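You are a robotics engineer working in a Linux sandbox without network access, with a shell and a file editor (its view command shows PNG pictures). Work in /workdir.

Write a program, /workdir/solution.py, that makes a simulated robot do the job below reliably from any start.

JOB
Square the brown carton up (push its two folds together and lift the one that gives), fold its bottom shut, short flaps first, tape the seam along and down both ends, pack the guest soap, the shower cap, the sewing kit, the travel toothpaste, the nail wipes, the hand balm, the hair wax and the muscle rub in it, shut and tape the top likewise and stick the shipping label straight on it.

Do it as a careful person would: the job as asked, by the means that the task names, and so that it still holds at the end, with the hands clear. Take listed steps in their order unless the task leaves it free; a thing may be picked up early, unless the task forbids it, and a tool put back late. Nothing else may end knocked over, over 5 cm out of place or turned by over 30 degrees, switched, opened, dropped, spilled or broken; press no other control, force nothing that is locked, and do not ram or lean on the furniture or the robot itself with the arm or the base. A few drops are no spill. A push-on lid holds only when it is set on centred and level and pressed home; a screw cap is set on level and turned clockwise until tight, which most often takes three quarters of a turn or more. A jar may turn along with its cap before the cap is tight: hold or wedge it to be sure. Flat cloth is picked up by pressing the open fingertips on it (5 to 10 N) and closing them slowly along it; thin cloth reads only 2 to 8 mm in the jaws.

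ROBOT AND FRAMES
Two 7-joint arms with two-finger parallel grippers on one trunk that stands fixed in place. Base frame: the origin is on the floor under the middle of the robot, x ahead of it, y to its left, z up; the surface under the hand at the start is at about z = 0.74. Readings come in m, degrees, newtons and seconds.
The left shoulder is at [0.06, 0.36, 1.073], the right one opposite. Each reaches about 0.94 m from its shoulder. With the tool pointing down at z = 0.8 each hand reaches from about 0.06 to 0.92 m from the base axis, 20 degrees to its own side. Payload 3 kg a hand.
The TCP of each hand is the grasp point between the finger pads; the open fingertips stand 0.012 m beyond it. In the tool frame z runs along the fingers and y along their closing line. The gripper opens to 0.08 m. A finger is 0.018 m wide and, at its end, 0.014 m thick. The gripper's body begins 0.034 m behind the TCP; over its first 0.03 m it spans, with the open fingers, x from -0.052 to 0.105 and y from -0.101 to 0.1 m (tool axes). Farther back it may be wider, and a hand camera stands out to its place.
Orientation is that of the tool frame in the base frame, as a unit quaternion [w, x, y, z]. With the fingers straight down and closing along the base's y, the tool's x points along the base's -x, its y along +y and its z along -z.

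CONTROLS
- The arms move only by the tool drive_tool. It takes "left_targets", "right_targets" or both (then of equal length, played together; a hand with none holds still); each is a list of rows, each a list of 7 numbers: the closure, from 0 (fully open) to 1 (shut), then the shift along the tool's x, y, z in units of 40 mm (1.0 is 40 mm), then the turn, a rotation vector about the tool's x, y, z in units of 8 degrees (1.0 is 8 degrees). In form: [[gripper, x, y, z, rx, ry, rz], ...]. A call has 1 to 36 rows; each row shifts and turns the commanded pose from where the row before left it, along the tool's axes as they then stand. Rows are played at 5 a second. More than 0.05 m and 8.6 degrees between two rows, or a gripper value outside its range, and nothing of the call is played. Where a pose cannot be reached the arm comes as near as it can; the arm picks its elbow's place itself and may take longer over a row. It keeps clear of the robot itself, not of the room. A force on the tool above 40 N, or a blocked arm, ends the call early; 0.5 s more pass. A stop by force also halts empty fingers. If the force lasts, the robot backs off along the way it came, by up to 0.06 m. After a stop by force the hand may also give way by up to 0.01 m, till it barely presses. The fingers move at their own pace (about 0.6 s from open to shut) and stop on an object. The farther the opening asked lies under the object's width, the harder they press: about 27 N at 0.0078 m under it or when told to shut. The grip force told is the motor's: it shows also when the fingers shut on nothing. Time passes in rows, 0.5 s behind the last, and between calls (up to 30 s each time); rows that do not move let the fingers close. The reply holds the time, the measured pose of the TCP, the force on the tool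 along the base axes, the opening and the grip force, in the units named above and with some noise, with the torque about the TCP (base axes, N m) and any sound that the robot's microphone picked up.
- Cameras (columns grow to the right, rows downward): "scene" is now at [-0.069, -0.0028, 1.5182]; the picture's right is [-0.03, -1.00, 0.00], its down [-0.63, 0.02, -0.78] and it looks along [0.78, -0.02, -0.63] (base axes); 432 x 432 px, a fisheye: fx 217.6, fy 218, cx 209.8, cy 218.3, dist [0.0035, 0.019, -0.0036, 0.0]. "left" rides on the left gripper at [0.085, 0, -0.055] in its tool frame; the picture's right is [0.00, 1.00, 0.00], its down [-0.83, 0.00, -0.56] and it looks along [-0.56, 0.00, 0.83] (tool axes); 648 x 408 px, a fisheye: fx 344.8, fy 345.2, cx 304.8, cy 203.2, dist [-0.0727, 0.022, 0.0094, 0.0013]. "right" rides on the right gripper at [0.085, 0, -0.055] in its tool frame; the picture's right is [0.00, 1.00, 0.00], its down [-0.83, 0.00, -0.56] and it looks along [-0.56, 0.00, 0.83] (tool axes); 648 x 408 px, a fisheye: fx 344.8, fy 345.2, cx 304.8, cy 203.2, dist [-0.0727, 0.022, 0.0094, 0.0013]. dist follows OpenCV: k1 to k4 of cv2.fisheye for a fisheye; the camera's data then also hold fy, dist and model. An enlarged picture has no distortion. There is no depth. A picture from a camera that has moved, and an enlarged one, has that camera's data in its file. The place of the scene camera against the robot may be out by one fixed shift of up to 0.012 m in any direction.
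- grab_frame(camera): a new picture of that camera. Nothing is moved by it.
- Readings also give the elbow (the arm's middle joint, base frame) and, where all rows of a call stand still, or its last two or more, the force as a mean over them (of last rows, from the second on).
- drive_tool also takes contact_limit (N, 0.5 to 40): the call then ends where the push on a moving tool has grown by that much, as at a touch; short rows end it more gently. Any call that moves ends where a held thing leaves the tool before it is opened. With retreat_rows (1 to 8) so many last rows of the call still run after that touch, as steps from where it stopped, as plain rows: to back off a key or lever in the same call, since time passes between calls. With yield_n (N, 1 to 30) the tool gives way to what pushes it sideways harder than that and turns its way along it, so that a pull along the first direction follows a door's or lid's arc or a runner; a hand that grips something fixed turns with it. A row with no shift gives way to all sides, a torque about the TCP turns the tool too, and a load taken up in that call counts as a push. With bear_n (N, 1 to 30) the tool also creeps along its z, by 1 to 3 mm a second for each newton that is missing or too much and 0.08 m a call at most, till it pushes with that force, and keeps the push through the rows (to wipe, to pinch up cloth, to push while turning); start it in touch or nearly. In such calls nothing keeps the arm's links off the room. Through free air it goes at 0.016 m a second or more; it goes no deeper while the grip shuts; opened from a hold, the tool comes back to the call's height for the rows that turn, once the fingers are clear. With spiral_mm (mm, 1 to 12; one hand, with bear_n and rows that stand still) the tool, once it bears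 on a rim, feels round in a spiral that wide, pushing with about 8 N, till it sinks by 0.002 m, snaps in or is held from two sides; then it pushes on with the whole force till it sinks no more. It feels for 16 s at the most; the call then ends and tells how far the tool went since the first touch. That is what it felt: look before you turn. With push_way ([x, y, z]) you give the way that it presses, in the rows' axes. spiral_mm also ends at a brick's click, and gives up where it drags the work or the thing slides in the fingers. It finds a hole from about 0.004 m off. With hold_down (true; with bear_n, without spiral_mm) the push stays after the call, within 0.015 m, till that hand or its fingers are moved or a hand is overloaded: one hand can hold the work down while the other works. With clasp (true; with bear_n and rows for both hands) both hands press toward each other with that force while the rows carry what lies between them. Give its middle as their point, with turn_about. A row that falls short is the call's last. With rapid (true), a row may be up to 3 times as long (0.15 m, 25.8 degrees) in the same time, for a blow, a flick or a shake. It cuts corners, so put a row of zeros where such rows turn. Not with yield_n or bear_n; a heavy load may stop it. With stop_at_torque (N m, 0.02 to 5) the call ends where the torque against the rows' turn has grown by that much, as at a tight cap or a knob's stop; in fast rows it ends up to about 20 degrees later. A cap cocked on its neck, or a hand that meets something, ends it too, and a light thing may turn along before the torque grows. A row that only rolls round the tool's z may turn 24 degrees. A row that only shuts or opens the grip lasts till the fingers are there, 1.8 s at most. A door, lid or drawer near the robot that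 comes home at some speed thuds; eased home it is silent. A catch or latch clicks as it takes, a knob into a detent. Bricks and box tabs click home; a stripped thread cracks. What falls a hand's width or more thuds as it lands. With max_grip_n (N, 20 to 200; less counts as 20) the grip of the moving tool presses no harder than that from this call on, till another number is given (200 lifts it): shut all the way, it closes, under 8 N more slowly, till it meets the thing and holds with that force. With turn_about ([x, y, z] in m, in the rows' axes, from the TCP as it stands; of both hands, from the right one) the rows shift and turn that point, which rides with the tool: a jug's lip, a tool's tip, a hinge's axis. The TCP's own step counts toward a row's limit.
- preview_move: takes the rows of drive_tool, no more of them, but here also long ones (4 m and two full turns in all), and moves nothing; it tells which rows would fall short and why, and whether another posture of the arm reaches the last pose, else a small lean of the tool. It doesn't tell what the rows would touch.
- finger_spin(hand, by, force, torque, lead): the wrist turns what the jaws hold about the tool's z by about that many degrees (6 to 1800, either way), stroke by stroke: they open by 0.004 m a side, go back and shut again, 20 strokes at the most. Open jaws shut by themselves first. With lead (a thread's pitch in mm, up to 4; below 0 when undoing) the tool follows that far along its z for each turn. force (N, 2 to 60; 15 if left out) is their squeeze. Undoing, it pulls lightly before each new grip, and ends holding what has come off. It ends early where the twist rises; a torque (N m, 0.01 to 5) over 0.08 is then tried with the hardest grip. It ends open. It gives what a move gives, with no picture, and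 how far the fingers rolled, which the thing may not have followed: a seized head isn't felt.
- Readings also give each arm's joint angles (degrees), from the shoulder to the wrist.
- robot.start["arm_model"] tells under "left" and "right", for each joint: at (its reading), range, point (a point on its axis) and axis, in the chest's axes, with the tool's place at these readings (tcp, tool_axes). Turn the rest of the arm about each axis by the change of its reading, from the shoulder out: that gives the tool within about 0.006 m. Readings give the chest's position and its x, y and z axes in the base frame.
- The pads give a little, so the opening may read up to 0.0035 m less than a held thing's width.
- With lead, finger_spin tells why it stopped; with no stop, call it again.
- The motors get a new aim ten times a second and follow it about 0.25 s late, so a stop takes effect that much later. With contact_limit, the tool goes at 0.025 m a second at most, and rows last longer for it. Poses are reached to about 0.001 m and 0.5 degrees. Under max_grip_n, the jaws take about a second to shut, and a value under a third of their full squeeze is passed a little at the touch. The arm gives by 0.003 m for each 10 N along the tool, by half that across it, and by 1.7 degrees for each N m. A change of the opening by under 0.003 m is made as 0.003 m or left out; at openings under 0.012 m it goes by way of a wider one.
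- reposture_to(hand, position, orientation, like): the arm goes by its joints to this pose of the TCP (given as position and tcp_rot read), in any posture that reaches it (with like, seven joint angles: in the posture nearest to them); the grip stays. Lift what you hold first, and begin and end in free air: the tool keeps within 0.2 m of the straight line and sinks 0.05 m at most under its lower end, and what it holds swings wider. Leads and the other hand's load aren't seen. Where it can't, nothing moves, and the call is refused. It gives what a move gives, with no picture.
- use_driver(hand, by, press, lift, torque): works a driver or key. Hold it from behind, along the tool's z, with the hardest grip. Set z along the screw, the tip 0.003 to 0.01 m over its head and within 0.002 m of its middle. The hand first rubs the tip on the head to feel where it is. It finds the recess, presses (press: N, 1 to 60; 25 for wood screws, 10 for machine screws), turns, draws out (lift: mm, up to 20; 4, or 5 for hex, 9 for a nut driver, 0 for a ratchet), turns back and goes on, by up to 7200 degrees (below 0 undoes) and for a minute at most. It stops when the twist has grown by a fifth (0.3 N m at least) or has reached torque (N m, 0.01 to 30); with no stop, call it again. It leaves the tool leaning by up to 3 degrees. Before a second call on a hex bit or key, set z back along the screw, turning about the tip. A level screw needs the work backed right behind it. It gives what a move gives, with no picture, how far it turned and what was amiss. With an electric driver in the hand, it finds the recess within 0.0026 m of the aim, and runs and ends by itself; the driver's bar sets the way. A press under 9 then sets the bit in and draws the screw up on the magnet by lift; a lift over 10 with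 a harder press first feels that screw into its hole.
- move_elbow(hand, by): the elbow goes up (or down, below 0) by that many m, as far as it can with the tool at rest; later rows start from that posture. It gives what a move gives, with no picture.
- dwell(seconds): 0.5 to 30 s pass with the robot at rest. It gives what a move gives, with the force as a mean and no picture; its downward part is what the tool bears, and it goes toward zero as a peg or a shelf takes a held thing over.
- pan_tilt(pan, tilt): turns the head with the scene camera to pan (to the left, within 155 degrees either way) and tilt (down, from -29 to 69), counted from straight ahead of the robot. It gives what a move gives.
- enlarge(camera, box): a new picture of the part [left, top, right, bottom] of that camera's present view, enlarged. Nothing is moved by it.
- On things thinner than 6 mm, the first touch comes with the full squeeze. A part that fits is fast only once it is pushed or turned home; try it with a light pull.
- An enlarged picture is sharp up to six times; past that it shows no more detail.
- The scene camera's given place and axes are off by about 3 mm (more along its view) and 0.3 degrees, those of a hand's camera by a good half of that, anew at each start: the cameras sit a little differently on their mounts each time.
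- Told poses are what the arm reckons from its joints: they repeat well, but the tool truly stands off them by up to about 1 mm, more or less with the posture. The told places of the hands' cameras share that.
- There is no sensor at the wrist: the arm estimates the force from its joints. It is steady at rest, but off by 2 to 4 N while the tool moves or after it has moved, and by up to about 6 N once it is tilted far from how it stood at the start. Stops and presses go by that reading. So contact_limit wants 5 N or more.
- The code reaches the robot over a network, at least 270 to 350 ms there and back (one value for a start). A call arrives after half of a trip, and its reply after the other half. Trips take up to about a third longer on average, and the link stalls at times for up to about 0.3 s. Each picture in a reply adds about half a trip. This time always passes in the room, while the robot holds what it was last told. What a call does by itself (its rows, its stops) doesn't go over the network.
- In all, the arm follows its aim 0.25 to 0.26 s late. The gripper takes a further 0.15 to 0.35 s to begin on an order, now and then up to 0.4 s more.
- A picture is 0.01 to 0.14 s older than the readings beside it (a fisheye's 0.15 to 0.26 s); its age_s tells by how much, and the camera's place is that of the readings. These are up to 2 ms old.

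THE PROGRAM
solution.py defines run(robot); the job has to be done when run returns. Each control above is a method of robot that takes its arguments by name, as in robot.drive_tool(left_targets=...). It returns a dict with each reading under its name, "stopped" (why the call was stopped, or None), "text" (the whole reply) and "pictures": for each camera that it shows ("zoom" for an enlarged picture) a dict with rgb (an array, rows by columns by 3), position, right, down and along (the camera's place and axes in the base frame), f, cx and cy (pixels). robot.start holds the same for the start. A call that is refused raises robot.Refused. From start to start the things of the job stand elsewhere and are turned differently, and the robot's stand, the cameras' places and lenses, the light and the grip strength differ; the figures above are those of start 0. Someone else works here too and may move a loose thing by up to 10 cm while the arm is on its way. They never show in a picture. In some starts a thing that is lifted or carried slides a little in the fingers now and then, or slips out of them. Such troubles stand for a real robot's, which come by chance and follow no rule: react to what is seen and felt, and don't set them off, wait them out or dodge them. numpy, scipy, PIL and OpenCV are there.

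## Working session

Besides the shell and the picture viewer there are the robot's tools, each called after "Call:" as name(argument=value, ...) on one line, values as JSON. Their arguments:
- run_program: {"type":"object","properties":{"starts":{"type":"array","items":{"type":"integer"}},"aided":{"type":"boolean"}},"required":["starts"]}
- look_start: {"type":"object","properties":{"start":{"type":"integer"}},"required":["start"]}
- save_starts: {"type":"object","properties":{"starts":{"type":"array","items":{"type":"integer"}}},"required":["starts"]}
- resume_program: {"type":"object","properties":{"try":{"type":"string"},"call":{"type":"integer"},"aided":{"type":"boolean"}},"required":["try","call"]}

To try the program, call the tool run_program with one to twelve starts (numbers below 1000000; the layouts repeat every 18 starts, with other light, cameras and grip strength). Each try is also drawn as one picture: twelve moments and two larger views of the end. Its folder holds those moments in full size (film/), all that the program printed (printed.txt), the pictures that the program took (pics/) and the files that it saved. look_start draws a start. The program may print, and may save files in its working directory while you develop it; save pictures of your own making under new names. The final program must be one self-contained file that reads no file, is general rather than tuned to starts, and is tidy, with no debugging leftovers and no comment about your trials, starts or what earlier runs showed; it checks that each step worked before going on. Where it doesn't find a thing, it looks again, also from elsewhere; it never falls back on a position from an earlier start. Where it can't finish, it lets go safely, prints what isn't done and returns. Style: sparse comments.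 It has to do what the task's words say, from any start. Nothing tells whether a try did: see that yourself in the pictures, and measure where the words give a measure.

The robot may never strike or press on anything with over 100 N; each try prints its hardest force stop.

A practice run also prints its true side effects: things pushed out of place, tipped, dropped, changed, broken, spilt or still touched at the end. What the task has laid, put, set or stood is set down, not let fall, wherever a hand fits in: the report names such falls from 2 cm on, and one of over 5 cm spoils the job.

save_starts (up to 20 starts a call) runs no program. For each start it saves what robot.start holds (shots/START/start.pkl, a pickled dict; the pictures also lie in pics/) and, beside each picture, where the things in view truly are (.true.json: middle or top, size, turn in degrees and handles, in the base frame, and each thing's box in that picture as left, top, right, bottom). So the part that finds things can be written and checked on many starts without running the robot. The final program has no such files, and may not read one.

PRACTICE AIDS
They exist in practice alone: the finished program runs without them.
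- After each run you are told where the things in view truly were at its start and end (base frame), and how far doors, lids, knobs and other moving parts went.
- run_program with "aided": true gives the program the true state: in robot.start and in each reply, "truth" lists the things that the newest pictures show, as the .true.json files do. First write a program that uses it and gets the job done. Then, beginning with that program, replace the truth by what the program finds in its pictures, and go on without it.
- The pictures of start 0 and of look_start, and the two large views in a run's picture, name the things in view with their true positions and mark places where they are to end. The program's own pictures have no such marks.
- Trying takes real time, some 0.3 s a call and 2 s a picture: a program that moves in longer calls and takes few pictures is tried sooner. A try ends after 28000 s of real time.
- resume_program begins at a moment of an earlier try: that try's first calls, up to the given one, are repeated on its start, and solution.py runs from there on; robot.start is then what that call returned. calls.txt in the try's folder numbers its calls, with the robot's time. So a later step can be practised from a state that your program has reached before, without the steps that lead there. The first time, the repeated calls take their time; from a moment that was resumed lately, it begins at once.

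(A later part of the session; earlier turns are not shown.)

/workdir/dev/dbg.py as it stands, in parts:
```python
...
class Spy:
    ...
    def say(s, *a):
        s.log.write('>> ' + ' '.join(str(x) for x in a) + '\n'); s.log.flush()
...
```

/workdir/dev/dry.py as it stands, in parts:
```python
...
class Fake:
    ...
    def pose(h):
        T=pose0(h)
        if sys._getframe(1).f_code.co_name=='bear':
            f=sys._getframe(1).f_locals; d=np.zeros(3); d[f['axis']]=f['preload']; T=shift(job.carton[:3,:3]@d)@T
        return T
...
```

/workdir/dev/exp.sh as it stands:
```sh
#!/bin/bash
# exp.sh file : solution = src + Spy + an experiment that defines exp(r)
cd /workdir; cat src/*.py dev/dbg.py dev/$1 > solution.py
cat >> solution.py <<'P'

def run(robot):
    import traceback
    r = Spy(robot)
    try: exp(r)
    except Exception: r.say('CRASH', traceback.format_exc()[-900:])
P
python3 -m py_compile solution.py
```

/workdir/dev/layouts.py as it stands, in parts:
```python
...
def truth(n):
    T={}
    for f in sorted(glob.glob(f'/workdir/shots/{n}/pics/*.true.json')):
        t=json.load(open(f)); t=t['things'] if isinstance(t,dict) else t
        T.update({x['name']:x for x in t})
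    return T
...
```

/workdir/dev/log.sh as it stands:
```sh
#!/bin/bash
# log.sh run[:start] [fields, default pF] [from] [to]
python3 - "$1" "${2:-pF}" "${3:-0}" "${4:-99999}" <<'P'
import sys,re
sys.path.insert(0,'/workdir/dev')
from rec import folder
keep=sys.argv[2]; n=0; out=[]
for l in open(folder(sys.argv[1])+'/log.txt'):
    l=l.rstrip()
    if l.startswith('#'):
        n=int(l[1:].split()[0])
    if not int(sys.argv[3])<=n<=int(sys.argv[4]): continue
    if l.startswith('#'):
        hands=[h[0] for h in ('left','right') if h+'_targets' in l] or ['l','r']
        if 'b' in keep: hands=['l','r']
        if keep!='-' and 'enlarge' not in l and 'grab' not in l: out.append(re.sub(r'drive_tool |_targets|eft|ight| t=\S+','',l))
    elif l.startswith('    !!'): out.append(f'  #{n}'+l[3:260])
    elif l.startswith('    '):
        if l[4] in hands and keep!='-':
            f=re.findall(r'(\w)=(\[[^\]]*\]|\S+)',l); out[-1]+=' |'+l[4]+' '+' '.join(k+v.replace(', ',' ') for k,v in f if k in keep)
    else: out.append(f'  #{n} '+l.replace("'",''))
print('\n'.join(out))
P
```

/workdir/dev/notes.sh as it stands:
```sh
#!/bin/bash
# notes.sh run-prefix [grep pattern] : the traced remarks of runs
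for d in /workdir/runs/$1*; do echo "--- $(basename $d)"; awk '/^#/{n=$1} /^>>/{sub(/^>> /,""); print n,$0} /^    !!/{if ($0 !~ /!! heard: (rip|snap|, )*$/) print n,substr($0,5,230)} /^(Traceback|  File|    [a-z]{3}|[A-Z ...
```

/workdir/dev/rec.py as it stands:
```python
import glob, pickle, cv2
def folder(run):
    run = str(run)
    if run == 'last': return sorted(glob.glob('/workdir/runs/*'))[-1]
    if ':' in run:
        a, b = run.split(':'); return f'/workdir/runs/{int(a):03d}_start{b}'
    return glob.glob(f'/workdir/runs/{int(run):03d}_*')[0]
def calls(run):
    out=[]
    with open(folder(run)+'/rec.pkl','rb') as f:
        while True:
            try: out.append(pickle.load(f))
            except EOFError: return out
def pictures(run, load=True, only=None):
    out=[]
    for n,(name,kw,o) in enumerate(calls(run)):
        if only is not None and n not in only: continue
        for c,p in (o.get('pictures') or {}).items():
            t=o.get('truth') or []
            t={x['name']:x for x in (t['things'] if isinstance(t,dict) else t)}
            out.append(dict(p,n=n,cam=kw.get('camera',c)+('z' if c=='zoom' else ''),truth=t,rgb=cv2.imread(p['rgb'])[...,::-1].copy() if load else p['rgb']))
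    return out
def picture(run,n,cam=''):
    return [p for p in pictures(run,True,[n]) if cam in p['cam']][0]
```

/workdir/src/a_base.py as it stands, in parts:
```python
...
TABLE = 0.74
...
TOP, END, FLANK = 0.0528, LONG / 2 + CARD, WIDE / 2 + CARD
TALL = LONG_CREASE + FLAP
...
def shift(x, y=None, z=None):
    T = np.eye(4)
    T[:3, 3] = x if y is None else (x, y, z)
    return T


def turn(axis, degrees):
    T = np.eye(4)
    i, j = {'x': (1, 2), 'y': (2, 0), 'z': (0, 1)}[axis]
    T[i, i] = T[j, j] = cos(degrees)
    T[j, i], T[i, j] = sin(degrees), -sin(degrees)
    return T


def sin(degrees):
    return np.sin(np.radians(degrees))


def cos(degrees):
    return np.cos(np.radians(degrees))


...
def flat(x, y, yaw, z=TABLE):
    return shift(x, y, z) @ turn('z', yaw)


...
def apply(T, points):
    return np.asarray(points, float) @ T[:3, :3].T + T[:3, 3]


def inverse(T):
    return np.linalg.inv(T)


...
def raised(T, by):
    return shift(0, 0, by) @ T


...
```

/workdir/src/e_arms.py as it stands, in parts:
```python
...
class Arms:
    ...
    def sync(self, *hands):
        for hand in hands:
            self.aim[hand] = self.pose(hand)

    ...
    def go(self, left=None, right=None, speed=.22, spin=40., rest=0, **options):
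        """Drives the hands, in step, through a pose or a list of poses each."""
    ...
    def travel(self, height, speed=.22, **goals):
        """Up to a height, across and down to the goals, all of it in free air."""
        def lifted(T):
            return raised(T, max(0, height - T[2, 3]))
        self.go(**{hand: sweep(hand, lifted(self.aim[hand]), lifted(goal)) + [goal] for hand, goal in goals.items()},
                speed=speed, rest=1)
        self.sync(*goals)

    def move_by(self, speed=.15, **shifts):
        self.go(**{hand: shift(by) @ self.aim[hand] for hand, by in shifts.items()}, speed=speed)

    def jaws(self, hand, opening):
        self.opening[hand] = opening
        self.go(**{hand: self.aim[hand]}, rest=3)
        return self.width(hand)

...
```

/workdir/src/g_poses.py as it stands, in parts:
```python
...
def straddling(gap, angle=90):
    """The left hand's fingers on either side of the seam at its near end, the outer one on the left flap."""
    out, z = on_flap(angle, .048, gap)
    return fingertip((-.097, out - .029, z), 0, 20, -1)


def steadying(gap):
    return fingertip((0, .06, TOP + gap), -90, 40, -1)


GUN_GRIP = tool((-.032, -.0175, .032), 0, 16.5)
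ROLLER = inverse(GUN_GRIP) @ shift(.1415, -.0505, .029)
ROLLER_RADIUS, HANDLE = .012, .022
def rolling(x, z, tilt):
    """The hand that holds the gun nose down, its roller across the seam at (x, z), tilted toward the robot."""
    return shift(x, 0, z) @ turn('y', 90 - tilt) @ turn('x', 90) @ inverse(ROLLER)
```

```bash
cd /workdir; cat dev/ed.py; sed -i 's/^GUN_GRIP = .*/GUN_GRIP = tool((-.044, -.0175, .027), 0, 25) @ turn('"'z'"', -18)/' src/g_poses.py
cat > dev/x6.py <<'P'
def exp(r):
    a=Arms(r); a.opening['right']=.055
    gun=flat(.732,-.354,-2)
    def look(z=False):
        r.grab_frame(camera='right'); t=r.truth['red tape gun']; G=a.pose('right')@inverse(GUN_GRIP)
        c=apply(inverse(G),t['centre'])-(0,0,.029); h=apply(inverse(G),t['handles'][0]); d=c+(0,0,.029)-h
        r.say('gun in hand',(c*1e3).round(1),(h*1e3).round(1),'pry',np.degrees(np.arctan2(d[1],d[0])).round(1),'droop',np.degrees(np.arctan2(d[2],d[0])).round(1),t['tilt'])
    wide=gun@GUN_GRIP@turn('z',-7)
    a.travel(0,right=raised(wide,.05))
    a.go(right=wide,contact_limit=12); a.go(right=gun@GUN_GRIP,rest=1); look(); a.jaws('right',0); a.go(right=a.aim['right'],rest=2); look()
    r.enlarge(camera='scene',box=[270,170,360,260])
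    a.go(right=raised(a.aim['right'],.1),speed=.15); look()
    a.go(right=shift(.66+.044,-.355,1.016-.027)@GUN_GRIP,speed=.15)
    carton=flat(.648,.0005,-1,TABLE+TALL); R=ROLLER_RADIUS; tail=TOP-.065
    above = carton @ rolling(END + .025, TOP + .05, 0)
    a.go(right=[shift(0, -.15, 0) @ above, above], rest=1); a.sync('right'); look()
    def roll(*p,**k): a.go(right=[carton@rolling(*q) for q in p],**{'speed':.035,**k})
    def lag(): r.say('lag',(inverse(carton) @ (a.pose('right') - a.aim['right']) @ ROLLER)[:3, 3]*1e3)
    roll((END+.025,tail,0),speed=.1); a.said=''
    for pre in (.003,.007,.011,.015):
        roll((END+R-pre,tail,0),speed=.02,rest=1); lag()
        if (inverse(carton) @ (a.pose('right') - a.aim['right']) @ ROLLER)[0,3]>.0055: break
    look()
    roll((END+R-pre,tail+.02,0),speed=.03); lag()
    roll((END+R-pre,tail+.05,0),speed=.03); lag(); look()
    r.enlarge(camera='scene',box=[180,90,290,200])
P
dev/exp.sh x6.py
```

```text
def edit(p,*pairs):
    s=open('/workdir/'+p).read()
    for a,b in pairs:
        assert a in s,a
        s=s.replace(a,b)
    open('/workdir/'+p,'w').write(s)
```

Call:
resume_program(try="050_start38", call=104, aided=true)

```text
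start 38: the program ran to its end; ended at 270 s after 23 calls; force stops 0; side effects: parcel back bottom is still touched; parcel front bottom is still touched; parcel gun is still touched; picture: runs/058_start38/film.png
truly, at the start (base frame, m): guest soap middle [0.647, 0.246, 0.753], turned -34.0 degrees; brown carton inside top [0.641, -0.004, 0.818], turned -102.0 degrees; shower cap middle [0.902, 0.102, 0.752], turned -12.0 degrees; sewing kit middle [0.846, -0.164, 0.751], turned -95.0 degrees; travel toothpaste middle [0.589, 0.382, 0.753], turned -54.0 degrees; nail wipes middle [0.843, 0.24, 0.755], turned 135.0 degrees; hand balm middle [0.568, 0.293, 0.758], turned -8.0 degrees; hair wax middle [0.806, 0.32, 0.758], turned -136.0 degrees; muscle rub middle [0.78, 0.158, 0.758], turned -116.0 degrees; shipping label middle [0.77, -0.518, 0.815], turned -89.0 degrees; brown carton back bottom flap middle [0.567, -0.142, 0.751], turned to 0.0 degrees (shut 90.0, open 0.0); brown carton back wall middle [0.654, -0.16, 0.751], turned to 178.0 degrees (shut 90.0, open 0.0); brown carton right bottom flap middle [0.563, -0.177, 0.744], turned to -0.0 degrees (shut 90.0, open 0.0); brown carton back top flap middle [0.741, -0.179, 0.751], turned to 0.0 degrees (shut 90.0, open 0.0); brown carton front bottom flap middle [0.598, 0.005, 0.742], turned to 0.0 degrees (shut 90.0, open 0.0); brown carton left bottom flap middle [0.609, 0.038, 0.748], turned to 0.0 degrees (shut 90.0, open 0.0)
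truly, at the end (base frame, m): brown carton middle [0.648, 0.077, 0.866], turned 179.0 degrees; guest soap middle [0.661, 0.288, 0.753], turned -30.0 degrees; brown carton inside top [0.647, 0.0, 0.911], turned 179.0 degrees; shower cap middle [0.81, 0.399, 0.752], turned 0.0 degrees; sewing kit middle [0.61, -0.45, 0.751], turned -90.0 degrees; travel toothpaste middle [0.589, 0.382, 0.753], turned -54.0 degrees; nail wipes middle [0.843, 0.24, 0.755], turned 135.0 degrees; hand balm middle [0.568, 0.293, 0.758], turned -8.0 degrees; hair wax middle [0.806, 0.32, 0.758], turned -136.0 degrees; muscle rub middle [0.812, 0.178, 0.758], turned -130.0 degrees; shipping label middle [0.77, -0.518, 0.815], turned -89.0 degrees; brown carton right bottom flap middle [0.57, 0.0, 0.913], turned to 90.0 degrees (shut 90.0, open 0.0); brown carton right wall middle [0.532, 0.002, 0.866], turned to 87.6 degrees (shut 90.0, open 0.0); red tape gun middle [0.813, 0.0, 1.046], turned 24.0 degrees; brown carton back bottom flap middle [0.64, -0.039, 0.917], turned to 90.3 degrees (shut 90.0, open 0.0); brown carton front bottom flap middle [0.647, 0.039, 0.917], turned to 90.3 degrees (shut 90.0, open 0.0)
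truly, parts that move: brown carton back bottom flap turns from 90 (shut) to 0 (open) degrees: 0 at the start, 0 to 90.3 on the way, 90.3 at the end; brown carton back wall turns from 90 (shut) to 0 (open) degrees: 178 at the start, 92.4 to 178 on the way, 92.4 at the end; brown carton right bottom flap turns from 90 (shut) to 0 (open) degrees: -0 at the start, -0 to 90 on the way, 90 at the end; brown carton back top flap turns from 90 (shut) to 0 (open) degrees: 0 at the start, 0 to 1.4 on the way, 1.4 at the end; brown carton front bottom flap turns from 90 (shut) to 0 (open) degrees: 0 at the start, 0 to 90.3 on the way, 90.3 at the end; brown carton left bottom flap turns from 90 (shut) to 0 (open) degrees: 0 at the start, 0 to 0 on the way, 0 at the end; brown carton right wall turns from 90 (shut) to 0 (open) degrees: 87.6 at the start, 87.6 to 87.6 on the way, 87.6 at the end; brown carton right top flap turns from 90 (shut) to 0 (open) degrees: -0 at the start, -0 to -0 on the way, -0 at the end
```

```bash
cd /workdir; dev/log.sh 058 FMw 0 60 | cut -c1-170; python3 dev/show.py 058 3 480
```

```text
#1 r=6 |r F[-1.8 -0.8 2.4] M[-0.24 -0.19 0.21] w0.0554
#2 r=2 contact_limit=12 |r F[-0.4 -1.0 2.6] M[-0.18 0.1 0.21] w0.0554
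#3 r=2 |r F[-0.3 -1.7 2.0] M[0.01 0.03 -0.13] w0.0554
  #4 >> gun in hand [ 0.1 -0.1 -0.3] [-93.3 -18.5  28.5] pry 11.1 droop 0.1 0
#5 r=4 |r F[0.6 -1.7 2.8] M[0.14 -0.05 -0.28] w0.0277
#6 r=3 |r F[0.7 -1.1 2.9] M[0.13 -0.08 -0.28] w0.0277
  #7 >> gun in hand [-0.1  1.5 -0.8] [-93.3 -19.9  28.4] pry 12.9 droop -0.1 1
#9 r=4 |r F[0.9 -0.7 -2.5] M[-0.19 0.28 0.07] w0.0273
  #10 >> gun in hand [ 0.1  1.9 -1.7] [-93.3 -19.1  29.5] pry 12.7 droop -1.3 3
#11 r=6 |r F[-0.2 -1.2 -3.7] M[-0.24 0.43 0.19] w0.0273
#12 r=21 |r F[-1.5 1.8 -3.8] M[-0.34 -0.16 -0.04] w0.0272
  #13 >> gun in hand [ 0.6  1.6 -1.6] [-92.4 -19.3  31.7] pry 12.6 droop -2.6 92
#14 r=6 |r F[-1.4 1.8 -1.8] M[-0.43 0.08 -0.34] w0.0272
#15 r=6 |r F[-2.2 2.4 -2.7] M[-0.27 0.1 -0.34] w0.0272
  #15 >> lag [-1.3357 -1.067   1.2073]
#16 r=3 |r F[-0.7 2.3 -3.3] M[-0.23 0.03 -0.3] w0.0272
  #16 >> lag [-1.6386 -0.9421  1.3073]
#17 r=3 |r F[-0.6 1.8 -1.7] M[-0.29 0.08 -0.19] w0.0272
  #17 >> lag [-0.3143 -1.3787  0.9465]
#18 r=3 |r F[1.4 1.0 -1.9] M[-0.32 -0.46 -0.32] w0.0271
  #18 >> lag [ 2.6211 -1.2487  0.711 ]
  #19 >> gun in hand [ 0.7  2.1 -2.1] [-91.6 -19.6  30.8] pry 13.3 droop -2.4 91
#20 r=4 |r F[-0.3 1.6 -4.6] M[-0.25 -0.45 -0.31] w0.0271
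  #20 >> lag [ 2.2707 -1.381   0.5542]
#21 r=6 |r F[-1.8 1.2 -1.0] M[-0.55 -0.42 -0.68] w0.0269
  #21 >> lag [ 1.9751 -0.7583  0.5892]
  #22 >> gun in hand [ 0.2  3.  -2.3] [-91.9 -19.3  30.6] pry 13.6 droop -2.5 91
9
```

View /tmp/a.png

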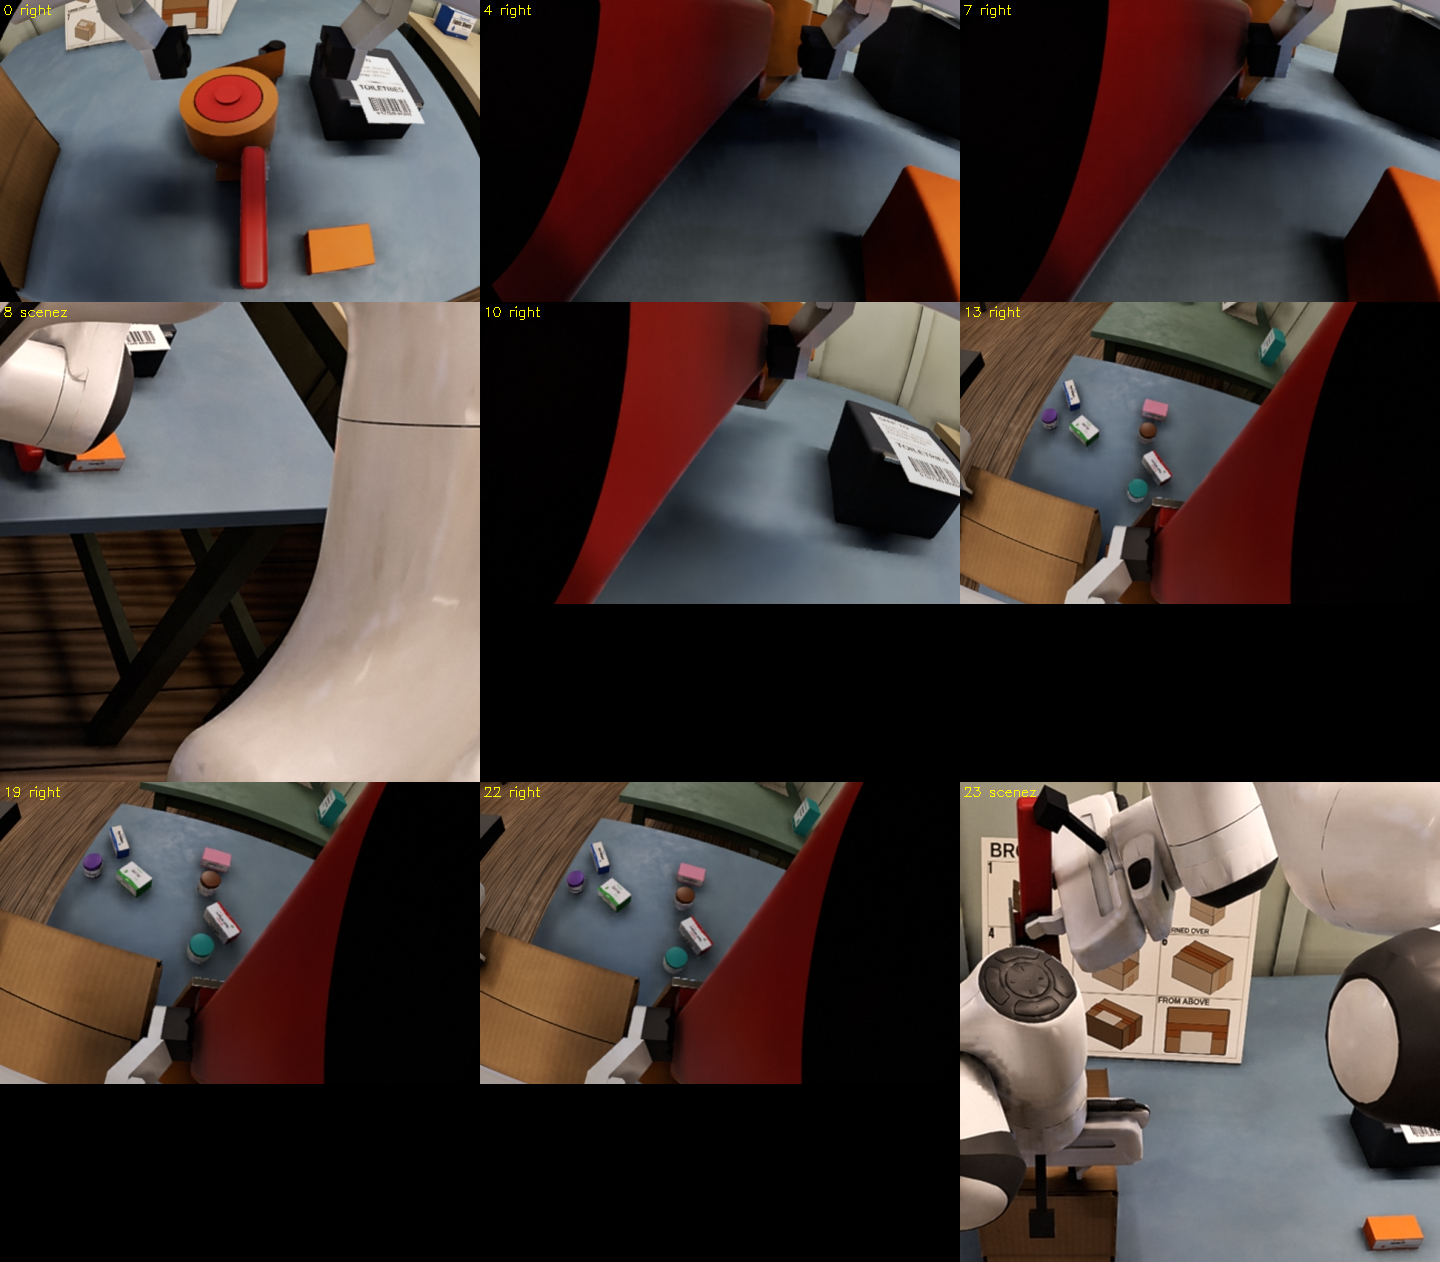

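```bash
cd /workdir; python3 - <<'P'
s=open('dev/x6.py').read()
s=s[:s.index("    roll((END+.025,tail,0),speed=.1)")]
s=s.replace("; look(); a.jaws","; a.jaws").replace("    r.enlarge(camera='scene',box=[270,170,360,260])\n","")
s+='''    error=np.zeros(3)
    def roll(*p,**k): a.go(right=[carton@shift(error)@rolling(*q) for q in p],**{'speed':.035,**k})
    def bear(point, axis, preload):
        for _ in range(6):
            roll(point, speed=.02, rest=1); lag()
            l = (inverse(carton) @ (a.pose('right') - a.aim['right']) @ ROLLER)[axis, 3]
            if abs(preload - l) < .0012: return
            error[axis] -= preload - l
    roll((END+.025,tail,0),speed=.1); a.said=''
    bear((END+R-.007,tail,0),0,.007); r.say('error',error); look()
    roll((END+R-.007,tail+.02,0),speed=.03); lag()
    roll((END+R-.007,tail+.05,0),speed=.03); lag(); look()
    roll((END + R - .007, TOP + R, 0), (END - .002, TOP + R + .001, 0), (END - .008, TOP + R + .001, 0), speed=.03); lag()
    bear((END - .015, TOP + R - .004, 0), 2, .0035); r.say('error',error)
    roll((END - .04, TOP + R - .004, 0)); lag(); look()
    a.opening['left']=.05
    a.go([carton @ straddling(.014), carton @ steadying(.01)])
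    a.go(carton @ steadying(-.008), speed=.03)
    for x, tilt in ((0, 5), (.015 - END, 10)): roll((x, TOP + R - .004, tilt), speed=.04); lag()
    look()
    roll(*[(.015 * (1 - share) - END, TOP + R - .004, 10 + 50 * share) for share in np.linspace(0, 1, 6)], speed=.08, spin=20); lag(); look()
    roll(*[(-END - (R - .002) * sin(angle), TOP + (R - .004) * cos(angle), 60) for angle in (0, 30, 60, 90)], speed=.03); lag()
    roll((.005 - END - R, TOP - .015, 60), (.005 - END - R, tail, 60), speed=.03, rest=1); lag(); look()
    roll((-.005 - END - R, tail, 60), (-.005 - END - R, TOP - .04, 55), (-END - R, TOP - .04, 45), spin=15); a.said=''
    for deeper in (.002, .004, .006):
        roll((deeper - END - R, TOP - .04, 40), spin=15, rest=2); lag()
        if 'snap' in a.said: break
    a.move_by(right=(-.04,0,.02)); look()
    a.go(right=shift(0,-.14,.06)@a.aim['right'])
    r.enlarge(camera='scene',box=[170,150,260,240])
'''
open('dev/x6.py','w').write(s)
P
dev/exp.sh x6.py
```

```text
(no output)
```

Call:
resume_program(try="050_start38", call=104, aided=true)

```text
start 38: the program ran to its end; ended at 310 s after 42 calls; force stops 0; side effects: parcel front bottom is still touched; parcel gun is still touched; picture: runs/059_start38/film.png
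truly, at the start (base frame, m): guest soap middle [0.647, 0.246, 0.753], turned -34.0 degrees; brown carton inside top [0.641, -0.004, 0.818], turned -102.0 degrees; shower cap middle [0.902, 0.102, 0.752], turned -12.0 degrees; sewing kit middle [0.846, -0.164, 0.751], turned -95.0 degrees; travel toothpaste middle [0.589, 0.382, 0.753], turned -54.0 degrees; nail wipes middle [0.843, 0.24, 0.755], turned 135.0 degrees; hand balm middle [0.568, 0.293, 0.758], turned -8.0 degrees; hair wax middle [0.806, 0.32, 0.758], turned -136.0 degrees; muscle rub middle [0.78, 0.158, 0.758], turned -116.0 degrees; shipping label middle [0.77, -0.518, 0.815], turned -89.0 degrees; brown carton back bottom flap middle [0.567, -0.142, 0.751], turned to 0.0 degrees (shut 90.0, open 0.0); brown carton back wall middle [0.654, -0.16, 0.751], turned to 178.0 degrees (shut 90.0, open 0.0); brown carton right bottom flap middle [0.563, -0.177, 0.744], turned to -0.0 degrees (shut 90.0, open 0.0); brown carton back top flap middle [0.741, -0.179, 0.751], turned to 0.0 degrees (shut 90.0, open 0.0); brown carton front bottom flap middle [0.598, 0.005, 0.742], turned to 0.0 degrees (shut 90.0, open 0.0); brown carton left bottom flap middle [0.609, 0.038, 0.748], turned to 0.0 degrees (shut 90.0, open 0.0)
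truly, at the end (base frame, m): brown carton middle [0.654, 0.078, 0.866], turned 177.0 degrees; guest soap middle [0.661, 0.288, 0.753], turned -30.0 degrees; brown carton inside top [0.65, 0.001, 0.911], turned 177.0 degrees; shower cap middle [0.81, 0.399, 0.752], turned 0.0 degrees; sewing kit middle [0.61, -0.45, 0.751], turned -90.0 degrees; travel toothpaste middle [0.589, 0.382, 0.753], turned -54.0 degrees; nail wipes middle [0.843, 0.24, 0.755], turned 135.0 degrees; hand balm middle [0.568, 0.293, 0.758], turned -8.0 degrees; hair wax middle [0.806, 0.32, 0.758], turned -136.0 degrees; shipping label middle [0.77, -0.518, 0.815], turned -89.0 degrees; brown carton front bottom flap middle [0.652, 0.04, 0.917], turned to 90.3 degrees (shut 90.0, open 0.0); red tape gun middle [0.422, -0.137, 1.105], turned 0.0 degrees; brown carton right bottom flap middle [0.573, 0.003, 0.913], turned to 90.1 degrees (shut 90.0, open 0.0); brown carton back bottom flap middle [0.642, -0.037, 0.917], turned to 90.1 degrees (shut 90.0, open 0.0); brown carton right wall middle [0.535, 0.007, 0.866], turned to 87.5 degrees (shut 90.0, open 0.0); brown carton left wall middle [0.759, -0.004, 0.866], turned to 87.5 degrees (shut 90.0, open 0.0)
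truly, parts that move: brown carton back bottom flap turns from 90 (shut) to 0 (open) degrees: 0 at the start, 0 to 90.3 on the way, 90.1 at the end; brown carton back wall turns from 90 (shut) to 0 (open) degrees: 178 at the start, 92.4 to 178 on the way, 92.5 at the end; brown carton right bottom flap turns from 90 (shut) to 0 (open) degrees: -0 at the start, -0 to 90.1 on the way, 90.1 at the end; brown carton back top flap turns from 90 (shut) to 0 (open) degrees: 0 at the start, 0 to 1.4 on the way, 1.4 at the end; brown carton front bottom flap turns from 90 (shut) to 0 (open) degrees: 0 at the start, 0 to 90.3 on the way, 90.3 at the end; brown carton left bottom flap turns from 90 (shut) to 0 (open) degrees: 0 at the start, 0 to 90.3 on the way, 90.2 at the end; brown carton right wall turns from 90 (shut) to 0 (open) degrees: 87.6 at the start, 87.5 to 87.6 on the way, 87.5 at the end; brown carton right top flap turns from 90 (shut) to 0 (open) degrees: -0 at the start, -0 to -0 on the way, -0 at the end
```

```bash
cd /workdir; dev/log.sh last FMw 9 90 | cut -c1-170; python3 dev/show.py last 1 600 scene
```

```text
#9 r=6 |r F[0.1 -0.5 -2.0] M[-0.1 0.38 -0.03] w0.0273
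#10 r=21 |r F[-2.2 1.3 -0.8] M[-0.33 -0.09 -0.18] w0.0272
  #11 >> gun in hand [ 1.6  2.9 -2.2] [-91.4 -18.8  31.2] pry 13.2 droop -2.7 92
#12 r=6 |r F[-2.1 1.8 -1.9] M[-0.54 -0.07 -0.26] w0.0272
#13 r=7 |r F[-2.6 2.7 -3.6] M[-0.29 0.0 -0.45] w0.0272
  #13 >> lag [-1.7703 -2.0507 -0.2791]
#14 r=4 |r F[1.4 0.5 -2.4] M[-0.31 -0.73 -0.36] w0.0269
  #14 >> lag [ 3.0403 -2.1269 -0.4605]
#15 r=2 |r F[3.3 1.0 -3.4] M[-0.1 -1.0 -0.37] w0.0268
  #15 >> lag [ 5.0123 -1.6823 -0.4981]
#16 r=2 |r F[4.4 0.7 -3.1] M[-0.03 -1.02 -0.29] w0.0267
  #16 >> lag [ 5.8968 -1.3159 -0.3942]
  #16 >> error [-0.0147  0.      0.    ]
  #17 >> gun in hand [ 0.1  3.  -2.7] [-91.5 -20.9  30.8] pry 14.6 droop -2.8 91
#18 r=4 |r F[2.4 1.3 -3.4] M[-0.31 -0.91 -0.4] w0.0266
  #18 !! heard: rip
  #18 >> lag [ 4.6604 -2.4602 -0.6501]
#19 r=6 |r F[1.6 2.5 -3.7] M[-0.45 -0.84 -0.43] w0.0266
  #19 !! heard: rip
  #19 >> lag [ 4.3179 -1.9862 -0.6673]
  #20 >> gun in hand [ 0.4  3.5 -2.8] [-91.9 -20.   30.9] pry 14.3 droop -2.9 91
#21 r=8 |r F[-0.9 2.1 4.4] M[-0.37 0.06 -0.28] w0.0269
  #21 !! heard: rip, rip
  #21 >> lag [-1.9652 -0.6142  2.0248]
#22 r=4 |r F[1.4 2.9 12.0] M[-0.37 -0.78 -0.43] w0.0269
  #22 >> lag [ 3.6759 -0.9322  6.7096]
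#23 r=2 |r F[-0.5 2.6 7.9] M[-0.63 -0.3 -0.36] w0.0269
  #23 >> lag [-0.8392 -1.3232  3.9912]
  #23 >> error [-0.0147  0.      0.0032]
#24 r=4 |r F[0.7 2.2 6.1] M[-0.53 0.0 0.11] w0.0269
  #24 !! heard: rip
  #24 >> lag [-0.6693 -2.5996  3.9602]
  #25 >> gun in hand [ 1.   3.3 -2. ] [-91.8 -19.3  30.8] pry 13.7 droop -2.4 91
#26 l=13 |l F[-1.5 -2.5 -0.2] M[0.21 0.1 0.04] w0.0499
#27 l=3 |l F[-6.9 -1.0 33.2] M[0.1 0.14 -0.05] w0.0495
#28 r=12 |r F[-1.0 0.5 4.6] M[-0.3 -0.19 -0.22] w0.0271
  #28 !! heard: rip, rip
  #28 >> lag [-1.85   -2.0172  2.5233]
#29 r=15 |r F[-1.8 1.4 2.6] M[-0.28 -0.07 -0.18] w0.0271
  #29 !! heard: rip, rip, rip
  #29 >> lag [-2.146  -1.2124  1.6906]
  #30 >> gun in hand [ 1.   2.5 -2.2] [-91.9 -19.5  31.3] pry 13.4 droop -2.8 90
#31 r=16 |r F[-1.4 1.6 -0.4] M[-0.62 0.21 -0.2] w0.0271
  #31 >> lag [-0.7749 -0.5826 -0.3809]
  #32 >> gun in hand [-0.1  2.  -1.8] [-92.6 -20.3  30.3] pry 13.5 droop -1.9 85
#33 r=3 |r F[-1.8 0.5 -1.6] M[-0.48 0.25 -0.1] w0.0271
  #33 >> lag [-0.5712 -0.4955  0.4853]
#34 r=13 |r F[-4.0 0.8 -2.2] M[-0.4 0.54 -0.09] w0.0272
  #34 !! heard: rip
  #34 >> lag [-1.5082 -1.1815 -0.0503]
  #35 >> gun in hand [-0.   2.  -1.9] [-92.6 -20.   30.4] pry 13.4 droop -2.0 85
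#36 r=14 |r F[-2.7 1.6 -2.6] M[-0.44 0.22 -0.29] w0.0272
#37 r=5 |r F[-2.6 2.0 -2.4] M[-0.39 0.29 -0.43] w0.0272
  #37 >> lag [-0.9212 -1.6887  0.4254]
#38 r=3 |r F[-4.4 1.8 -0.9] M[-0.42 0.45 -0.49] w0.0272
  #38 !! heard: snap
  #38 >> lag [-2.3662 -1.1235  0.7782]
#39 r=2 |r F[-1.5 0.8 -2.7] M[-0.16 0.12 -0.09] w0.0272
  #40 >> gun in hand [-0.   2.4 -1.5] [-92.4 -19.6  29.9] pry 13.4 droop -1.4 87
#41 r=4 |r F[-2.7 2.3 -2.4] M[-0.48 0.16 -0.39] w0.0272
1
```

View /tmp/a.png

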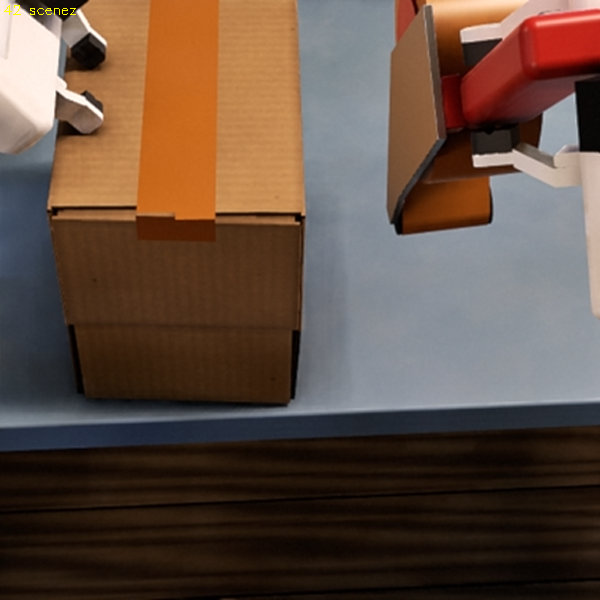

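```bash
cd /workdir; dev/notes.sh 050_start36 '==|TROUBLE' | head -70; dev/log.sh 50:36 Fw 95 135 | cut -c1-150
```

```text
--- 050_start36
#6 == make_room t=6.1
#63 == slide_flat t=143.4
#87 == bend_open t=202.8
#97 == stand_up t=231.7
#107 == fold_short_bottom t=258.4
#115 == straighten t=272.1
#125 == fold_long_bottom t=296.0
#133 == shut_bottom t=313.7
#137 == tape t=322.2
#168 == turn_over t=400.7
#184 == straighten t=443.0
#184 == splay t=443.0
#192 == pack t=462.0
#192 == put_in guest soap t=462.0
#203 == put_in shower cap t=489.9
#213 == put_in sewing kit t=514.9
#223 == put_in travel toothpaste t=541.5
#233 == put_in nail wipes t=569.9
#243 == put_in hand balm t=595.4
#253 == put_in hair wax t=620.6
#259 TROUBLE in put_in stopped in row 9 (left hand): the held thing left the tool; the commanded pose is now the measured one
TROUBLE in put_in stopped in row 9 (left hand): the held thing left the tool; the commanded pose is now the measured one
#259 == let_go t=633.0
#261 == look_again t=635.1
#270 == pack t=646.1
#270 == put_in hair wax t=646.1
#281 == put_in muscle rub t=672.8
#295 == fold_short_top t=708.7
#305 == shut_top t=729.3
#319 == tape t=767.0
#350 == stick_label t=846.1
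#357 TROUBLE in stick_label it found no way there; nothing moved
TROUBLE in stick_label it found no way there; nothing moved
#357 == let_go t=866.2
#360 == look_again t=869.0
#363 == stick_label t=873.9
#365 TROUBLE in stick_label the label is not where it was
TROUBLE in stick_label the label is not where it was
#365 == let_go t=878.9
#367 == look_again t=881.9
#370 == stick_label t=885.6
#372 TROUBLE in stick_label the label is not where it was
TROUBLE in stick_label the label is not where it was
#372 == let_go t=890.6
#95 l=24 r=24 |l F[1.4 0.6 -2.2] w0.0 |r F[1.5 -0.1 -1.9] w0.0
  #97 >> tube [0.6497 0.0255] 0.1 (-0.3 -0.5 0.1) 76 true [76.3]
  #97 >> == stand_up t=231.7
#98 l=14 r=14 |l F[0.9 -0.8 -2.6] w0.04 |r F[3.0 -0.7 1.9] w0.04
#99 l=4 r=4 |l F[0.7 -0.2 -3.2] w0.04 |r F[2.3 -0.7 2.1] w0.04
#100 l=6 r=6 |l F[-1.7 16.4 -1.1] w0.04 |r F[4.4 -13.7 5.9] w0.0408
#101 l=26 r=26 |l F[-0.1 12.3 -2.0] w0.04 |r F[2.3 -12.8 1.4] w0.04
#102 l=6 r=6 |l F[0.4 12.3 -1.6] w0.04 |r F[0.4 -12.2 8.0] w0.04
#103 l=2 r=2 |l F[-0.1 -0.6 -2.8] w0.04 |r F[2.3 -0.1 3.5] w0.04
#104 l=4 r=4 |l F[1.2 -2.5 -3.2] w0.04 |r F[3.0 -1.8 3.0] w0.04
#105 l=29 r=29 |l F[1.4 1.5 -0.3] w0.0 |r F[1.1 -1.1 1.3] w0.0
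  #107 >> carton [0.6627 0.0003] 90.6 (45.3 3.8 0.6) z=0.879 [-8.  2. 32.  2.] true {l: 0, r: 0, f: 0}
  #107 >> == fold_short_bottom t=258.4
#108 l=6 r=6 |l F[-0.1 1.7 -1.4] w0.08 |r F[1.2 0.6 2.1] w0.0795
#109 l=1 r=1 |l F[0.8 1.0 -2.5] w0.08 |r F[1.2 -0.5 0.7] w0.0795
#110 l=13 r=13 |l F[0.8 -3.3 5.0] w0.08 |r F[0.7 3.7 6.0] w0.08
#111 l=4 r=4 |l F[0.3 -0.6 -1.5] w0.08 |r F[0.4 0.2 -0.4] w0.0795
#112 l=4 r=4 |l F[0.8 -0.8 -0.8] w0.08 |r F[1.1 -0.1 1.4] w0.0795
#113 l=6 r=6 |l F[0.9 0.5 -0.1] w0.0 |r F[0.2 -1.1 -0.3] w0.0
  #115 >> carton [0.663 0.   ] 90.6 (45.0 4.5 0.6) z=0.879 [85. 85. -1.  2.] true {f: 0, r: 86, l: 88}
  #115 >> == straighten t=272.1
#116 l=14 |l F[0.1 -0.7 0.0] w0.04
#117 l=3 |l F[-0.2 0.1 0.5] w0.04
#118 l=4 |l F[-0.4 0.0 0.4] w0.0032
#119 l=19 |l F[-0.3 -1.2 -0.5] w0.0032
#120 l=1 |l F[0.5 -0.4 -0.1] w0.0032
#121 l=4 |l F[0.8 -0.4 -0.5] w0.0402
#122 l=2 |l F[0.5 -1.1 -0.8] w0.0402
#123 l=26 r=26 |l F[1.1 -0.9 -0.4] w0.0 |r F[0.5 -0.5 1.6] w0.0
  #125 >> carton [ 0.642 -0.001] -1.2 (-0.5 -0.5 -1.2) z=0.866 [85. 85. -1.  1.] true {b: 0, f: 0, r: 86}
  #125 >> == fold_long_bottom t=296.0
#126 l=18 r=18 |l F[0.7 0.5 -2.8] w0.0604 |r F[0.9 -0.6 1.2] w0.0604
#127 l=2 r=2 |l F[0.8 0.2 -2.5] w0.0604 |r F[1.8 0.7 1.3] w0.0604
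#128 l=11 r=11 |l F[1.0 4.2 5.2] w0.0604 |r F[4.1 -4.9 6.5] w0.0601
#129 l=4 r=4 |l F[0.2 -1.5 -1.7] w0.0604 |r F[2.3 0.8 -0.6] w0.0604
#130 l=2 r=2 |l F[0.6 -0.4 -1.9] w0.0604 |r F[1.6 0.4 0.6] w0.0604
#131 l=18 r=18 |l F[0.9 -1.7 -1.2] w0.0 |r F[1.6 -0.6 -0.8] w0.0
  #133 >> carton [ 0.6422 -0.001 ] -1.2 (-0.3 0.5 -0.2) z=0.866 [78. 76. 43. 43.] true {b: 43, f: 42, r: 88}
  #133 >> == shut_bottom t=313.7
#134 l=7 |l F[0.8 0.1 0.0] w0.0703
#135 l=4 |l F[1.4 0.0 3.9] w0.0703
```

```bash
cd /workdir; dev/log.sh 50:36 Fw 136 167 | cut -c1-120; echo; dev/log.sh 50:36 Fw 305 357 | cut -c1-150; python3 dev/show.py 50:36 2 640 348-349 167
```

```text
#136 l=3 |l F[0.0 0.8 9.1] w0.0579
#137 l=4 |l F[0.4 1.9 13.8] w0.0486
  #137 >> == tape t=322.2
#138 r=9 |r F[0.4 1.2 -0.1] w0.0554
#140 r=4 |r F[-0.1 0.3 1.0] w0.0554
#141 r=1 contact_limit=12 |r F[0.1 1.7 2.1] w0.0554
#142 r=4 |r F[-0.3 1.2 0.9] w0.0219
  #142 >> gun none
#143 r=9 |r F[1.4 1.6 -3.3] w0.0219
#144 r=21 |r F[2.1 -2.4 -2.7] w0.0219
#145 r=6 |r F[2.5 -0.4 -2.3] w0.0219
#146 r=7 |r F[7.7 -0.2 -2.5] w0.0221
#147 r=16 |r F[2.8 -0.7 -1.8] w0.0219
  #147 !! heard: rip, rip
#148 r=4 |r F[2.9 -1.6 5.2] w0.0219
  #148 !! heard: rip
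#149 r=4 |r F[3.7 -2.4 4.2] w0.0219
  #149 !! heard: rip
#150 l=13 |l F[-0.5 -1.4 -3.2] w0.0499
#151 l=4 |l F[-3.8 0.6 27.5] w0.0501
#152 r=12 |r F[4.4 -0.3 6.1] w0.0219
  #152 !! heard: rip, rip
#153 r=15 |r F[5.7 -1.2 6.1] w0.0219
  #153 !! heard: rip, rip, rip
#154 r=16 |r F[2.6 -0.8 1.3] w0.0219
#155 r=3 |r F[4.0 -0.2 -1.7] w0.0219
#156 r=13 |r F[-1.0 -1.2 0.9] w0.0221
  #156 !! heard: rip, rip
#157 r=14 |r F[1.5 -0.4 -3.9] w0.0221
#158 r=5 |r F[-3.9 -1.2 -0.6] w0.0221
  #158 !! heard: snap
#159 r=2 |r F[3.0 -0.3 -3.0] w0.0221
#160 r=17 |r F[1.1 -0.3 -3.3] w0.0219
#161 r=6 |r F[1.5 -0.4 -2.6] w0.0219
#162 r=7 |r F[1.3 0.1 0.1] w0.0219
#163 r=4 |r F[0.7 0.3 2.2] w0.0598
#164 r=6 |r F[0.6 0.0 1.0] w0.0598
#165 l=3 |l F[0.9 -0.5 -3.0] w0.0499
#166 l=22 r=22 |l F[0.8 -0.1 -0.7] w0.0 |r F[1.6 1.9 0.0] w0.0

  #305 >> carton [ 0.6412 -0.0015] -0.9 (-1.8 -0.5 1.1) z=0.792 [ 55.  55. -73. -72.] true {b: -73, f: -73, l: 57}
  #305 >> == shut_top t=729.3
#306 l=19 r=19 |l F[0.9 0.3 -0.9] w0.0 |r F[2.6 0.7 2.0] w0.0498
#307 l=5 r=5 |l F[0.8 0.1 0.5] w0.0 |r F[3.6 0.2 2.6] w0.0498
#308 l=8 |l F[-0.9 3.0 9.6] w0.0
#309 r=12 |r F[1.6 -7.8 6.3] w0.0496
#310 l=7 |l F[0.9 0.5 -1.4] w0.0
#311 l=9 r=9 |l F[-0.1 -2.0 -1.3] w0.0501 |r F[4.5 -2.5 7.7] w0.0496
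#312 l=7 r=7 |l F[0.2 -0.6 -1.0] w0.0501 |r F[4.0 -2.1 6.2] w0.0496
#313 l=14 |l F[0.6 4.3 2.4] w0.0501
#314 l=8 |l F[-0.4 -1.0 -2.2] w0.0501
#315 l=14 |l F[1.6 1.4 -1.7] w0.058
#316 l=3 |l F[1.5 0.1 -1.7] w0.058
#317 l=7 |l F[0.6 5.0 3.6] w0.0588
#318 l=3 |l F[-1.0 8.6 16.4] w0.0583
#319 r=4 |r F[1.7 -0.4 0.8] w0.0498
  #319 >> == tape t=767.0
#320 r=18 |r F[1.2 1.5 -0.5] w0.0548
#322 r=4 |r F[0.0 0.7 1.8] w0.0548
#323 r=1 contact_limit=12 |r F[0.4 0.5 1.8] w0.0548
#324 r=4 |r F[-0.4 0.3 5.4] w0.0219
  #324 >> gun none
#325 r=8 |r F[0.3 1.3 -2.2] w0.0219
#326 r=21 |r F[2.2 0.1 -3.2] w0.0219
#327 r=6 |r F[1.9 -2.3 -0.2] w0.0219
#328 r=7 |r F[7.8 -0.3 1.0] w0.0222
  #328 !! heard: rip
#329 r=16 |r F[3.1 -0.1 -1.0] w0.0219
  #329 !! heard: rip, snap, rip, rip
#330 r=4 |r F[5.2 0.3 7.8] w0.0219
  #330 !! heard: rip
#331 r=4 |r F[3.8 0.2 7.5] w0.0219
  #331 !! heard: rip
#332 l=13 |l F[0.6 -1.8 -2.8] w0.058
#333 l=4 |l F[-4.6 0.7 23.2] w0.0578
#334 r=12 |r F[4.3 -2.0 6.9] w0.0219
  #334 !! heard: rip, rip
#335 r=15 |r F[4.6 -0.9 7.4] w0.0219
  #335 !! heard: rip, rip, rip
#336 r=16 |r F[2.1 -0.5 3.9] w0.0219
#337 r=3 |r F[3.2 -1.3 -0.2] w0.0219
#338 r=13 |r F[-0.3 -1.2 -1.7] w0.0221
  #338 !! heard: rip, snap, rip
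#339 r=14 |r F[2.0 1.1 -2.9] w0.0221
#340 r=5 |r F[-1.9 -1.3 -3.2] w0.0221
  #340 !! heard: snap
#341 r=2 |r F[2.4 -0.4 -1.3] w0.0221
#342 r=17 |r F[-1.2 0.9 -2.7] w0.0219
#343 r=5 |r F[0.5 -1.0 -3.5] w0.0219
#344 r=7 |r F[0.7 -1.4 -1.2] w0.0219
#345 r=4 |r F[0.2 -0.2 2.2] w0.0598
#346 r=6 |r F[-0.3 0.3 1.3] w0.0598
#347 l=3 |l F[1.3 -1.3 -1.6] w0.058
#348 l=19 r=19 |l F[2.2 -0.9 -0.4] w0.0 |r F[1.9 0.4 0.6] w0.0
  #350 >> carton [ 0.6417 -0.0005] 1.4 (-0.8 0.0 0.4) z=0.792 [90. 90. 90. 88.] true {f: 90, b: 90, l: 90}
  #350 >> == stick_label t=846.1
#351 l=14 r=14 |l F[1.1 -0.2 0.2] w0.0 |r F[-0.6 0.2 0.6] w0.0496
#353 reposture_to hand=r position=[0.7057904294885967, -0.5537845755448998, 0.9537455209842753] like=[-30, 45, 15, 100, 135, 20, -65] orientation=[0.3
#354 r=6 |r F[0.3 0.6 -0.6] w0.0496
#355 r=6 |r F[-0.5 0.9 0.6] w0.0496
#356 r=4 |r F[2.3 0.2 11.1] w0.0004
#357 r=14 |r F[1.9 0.8 0.2] w0.0004
  #357 >> TROUBLE in stick_label it found no way there; nothing moved
  #357 >> == let_go t=866.2
2
```

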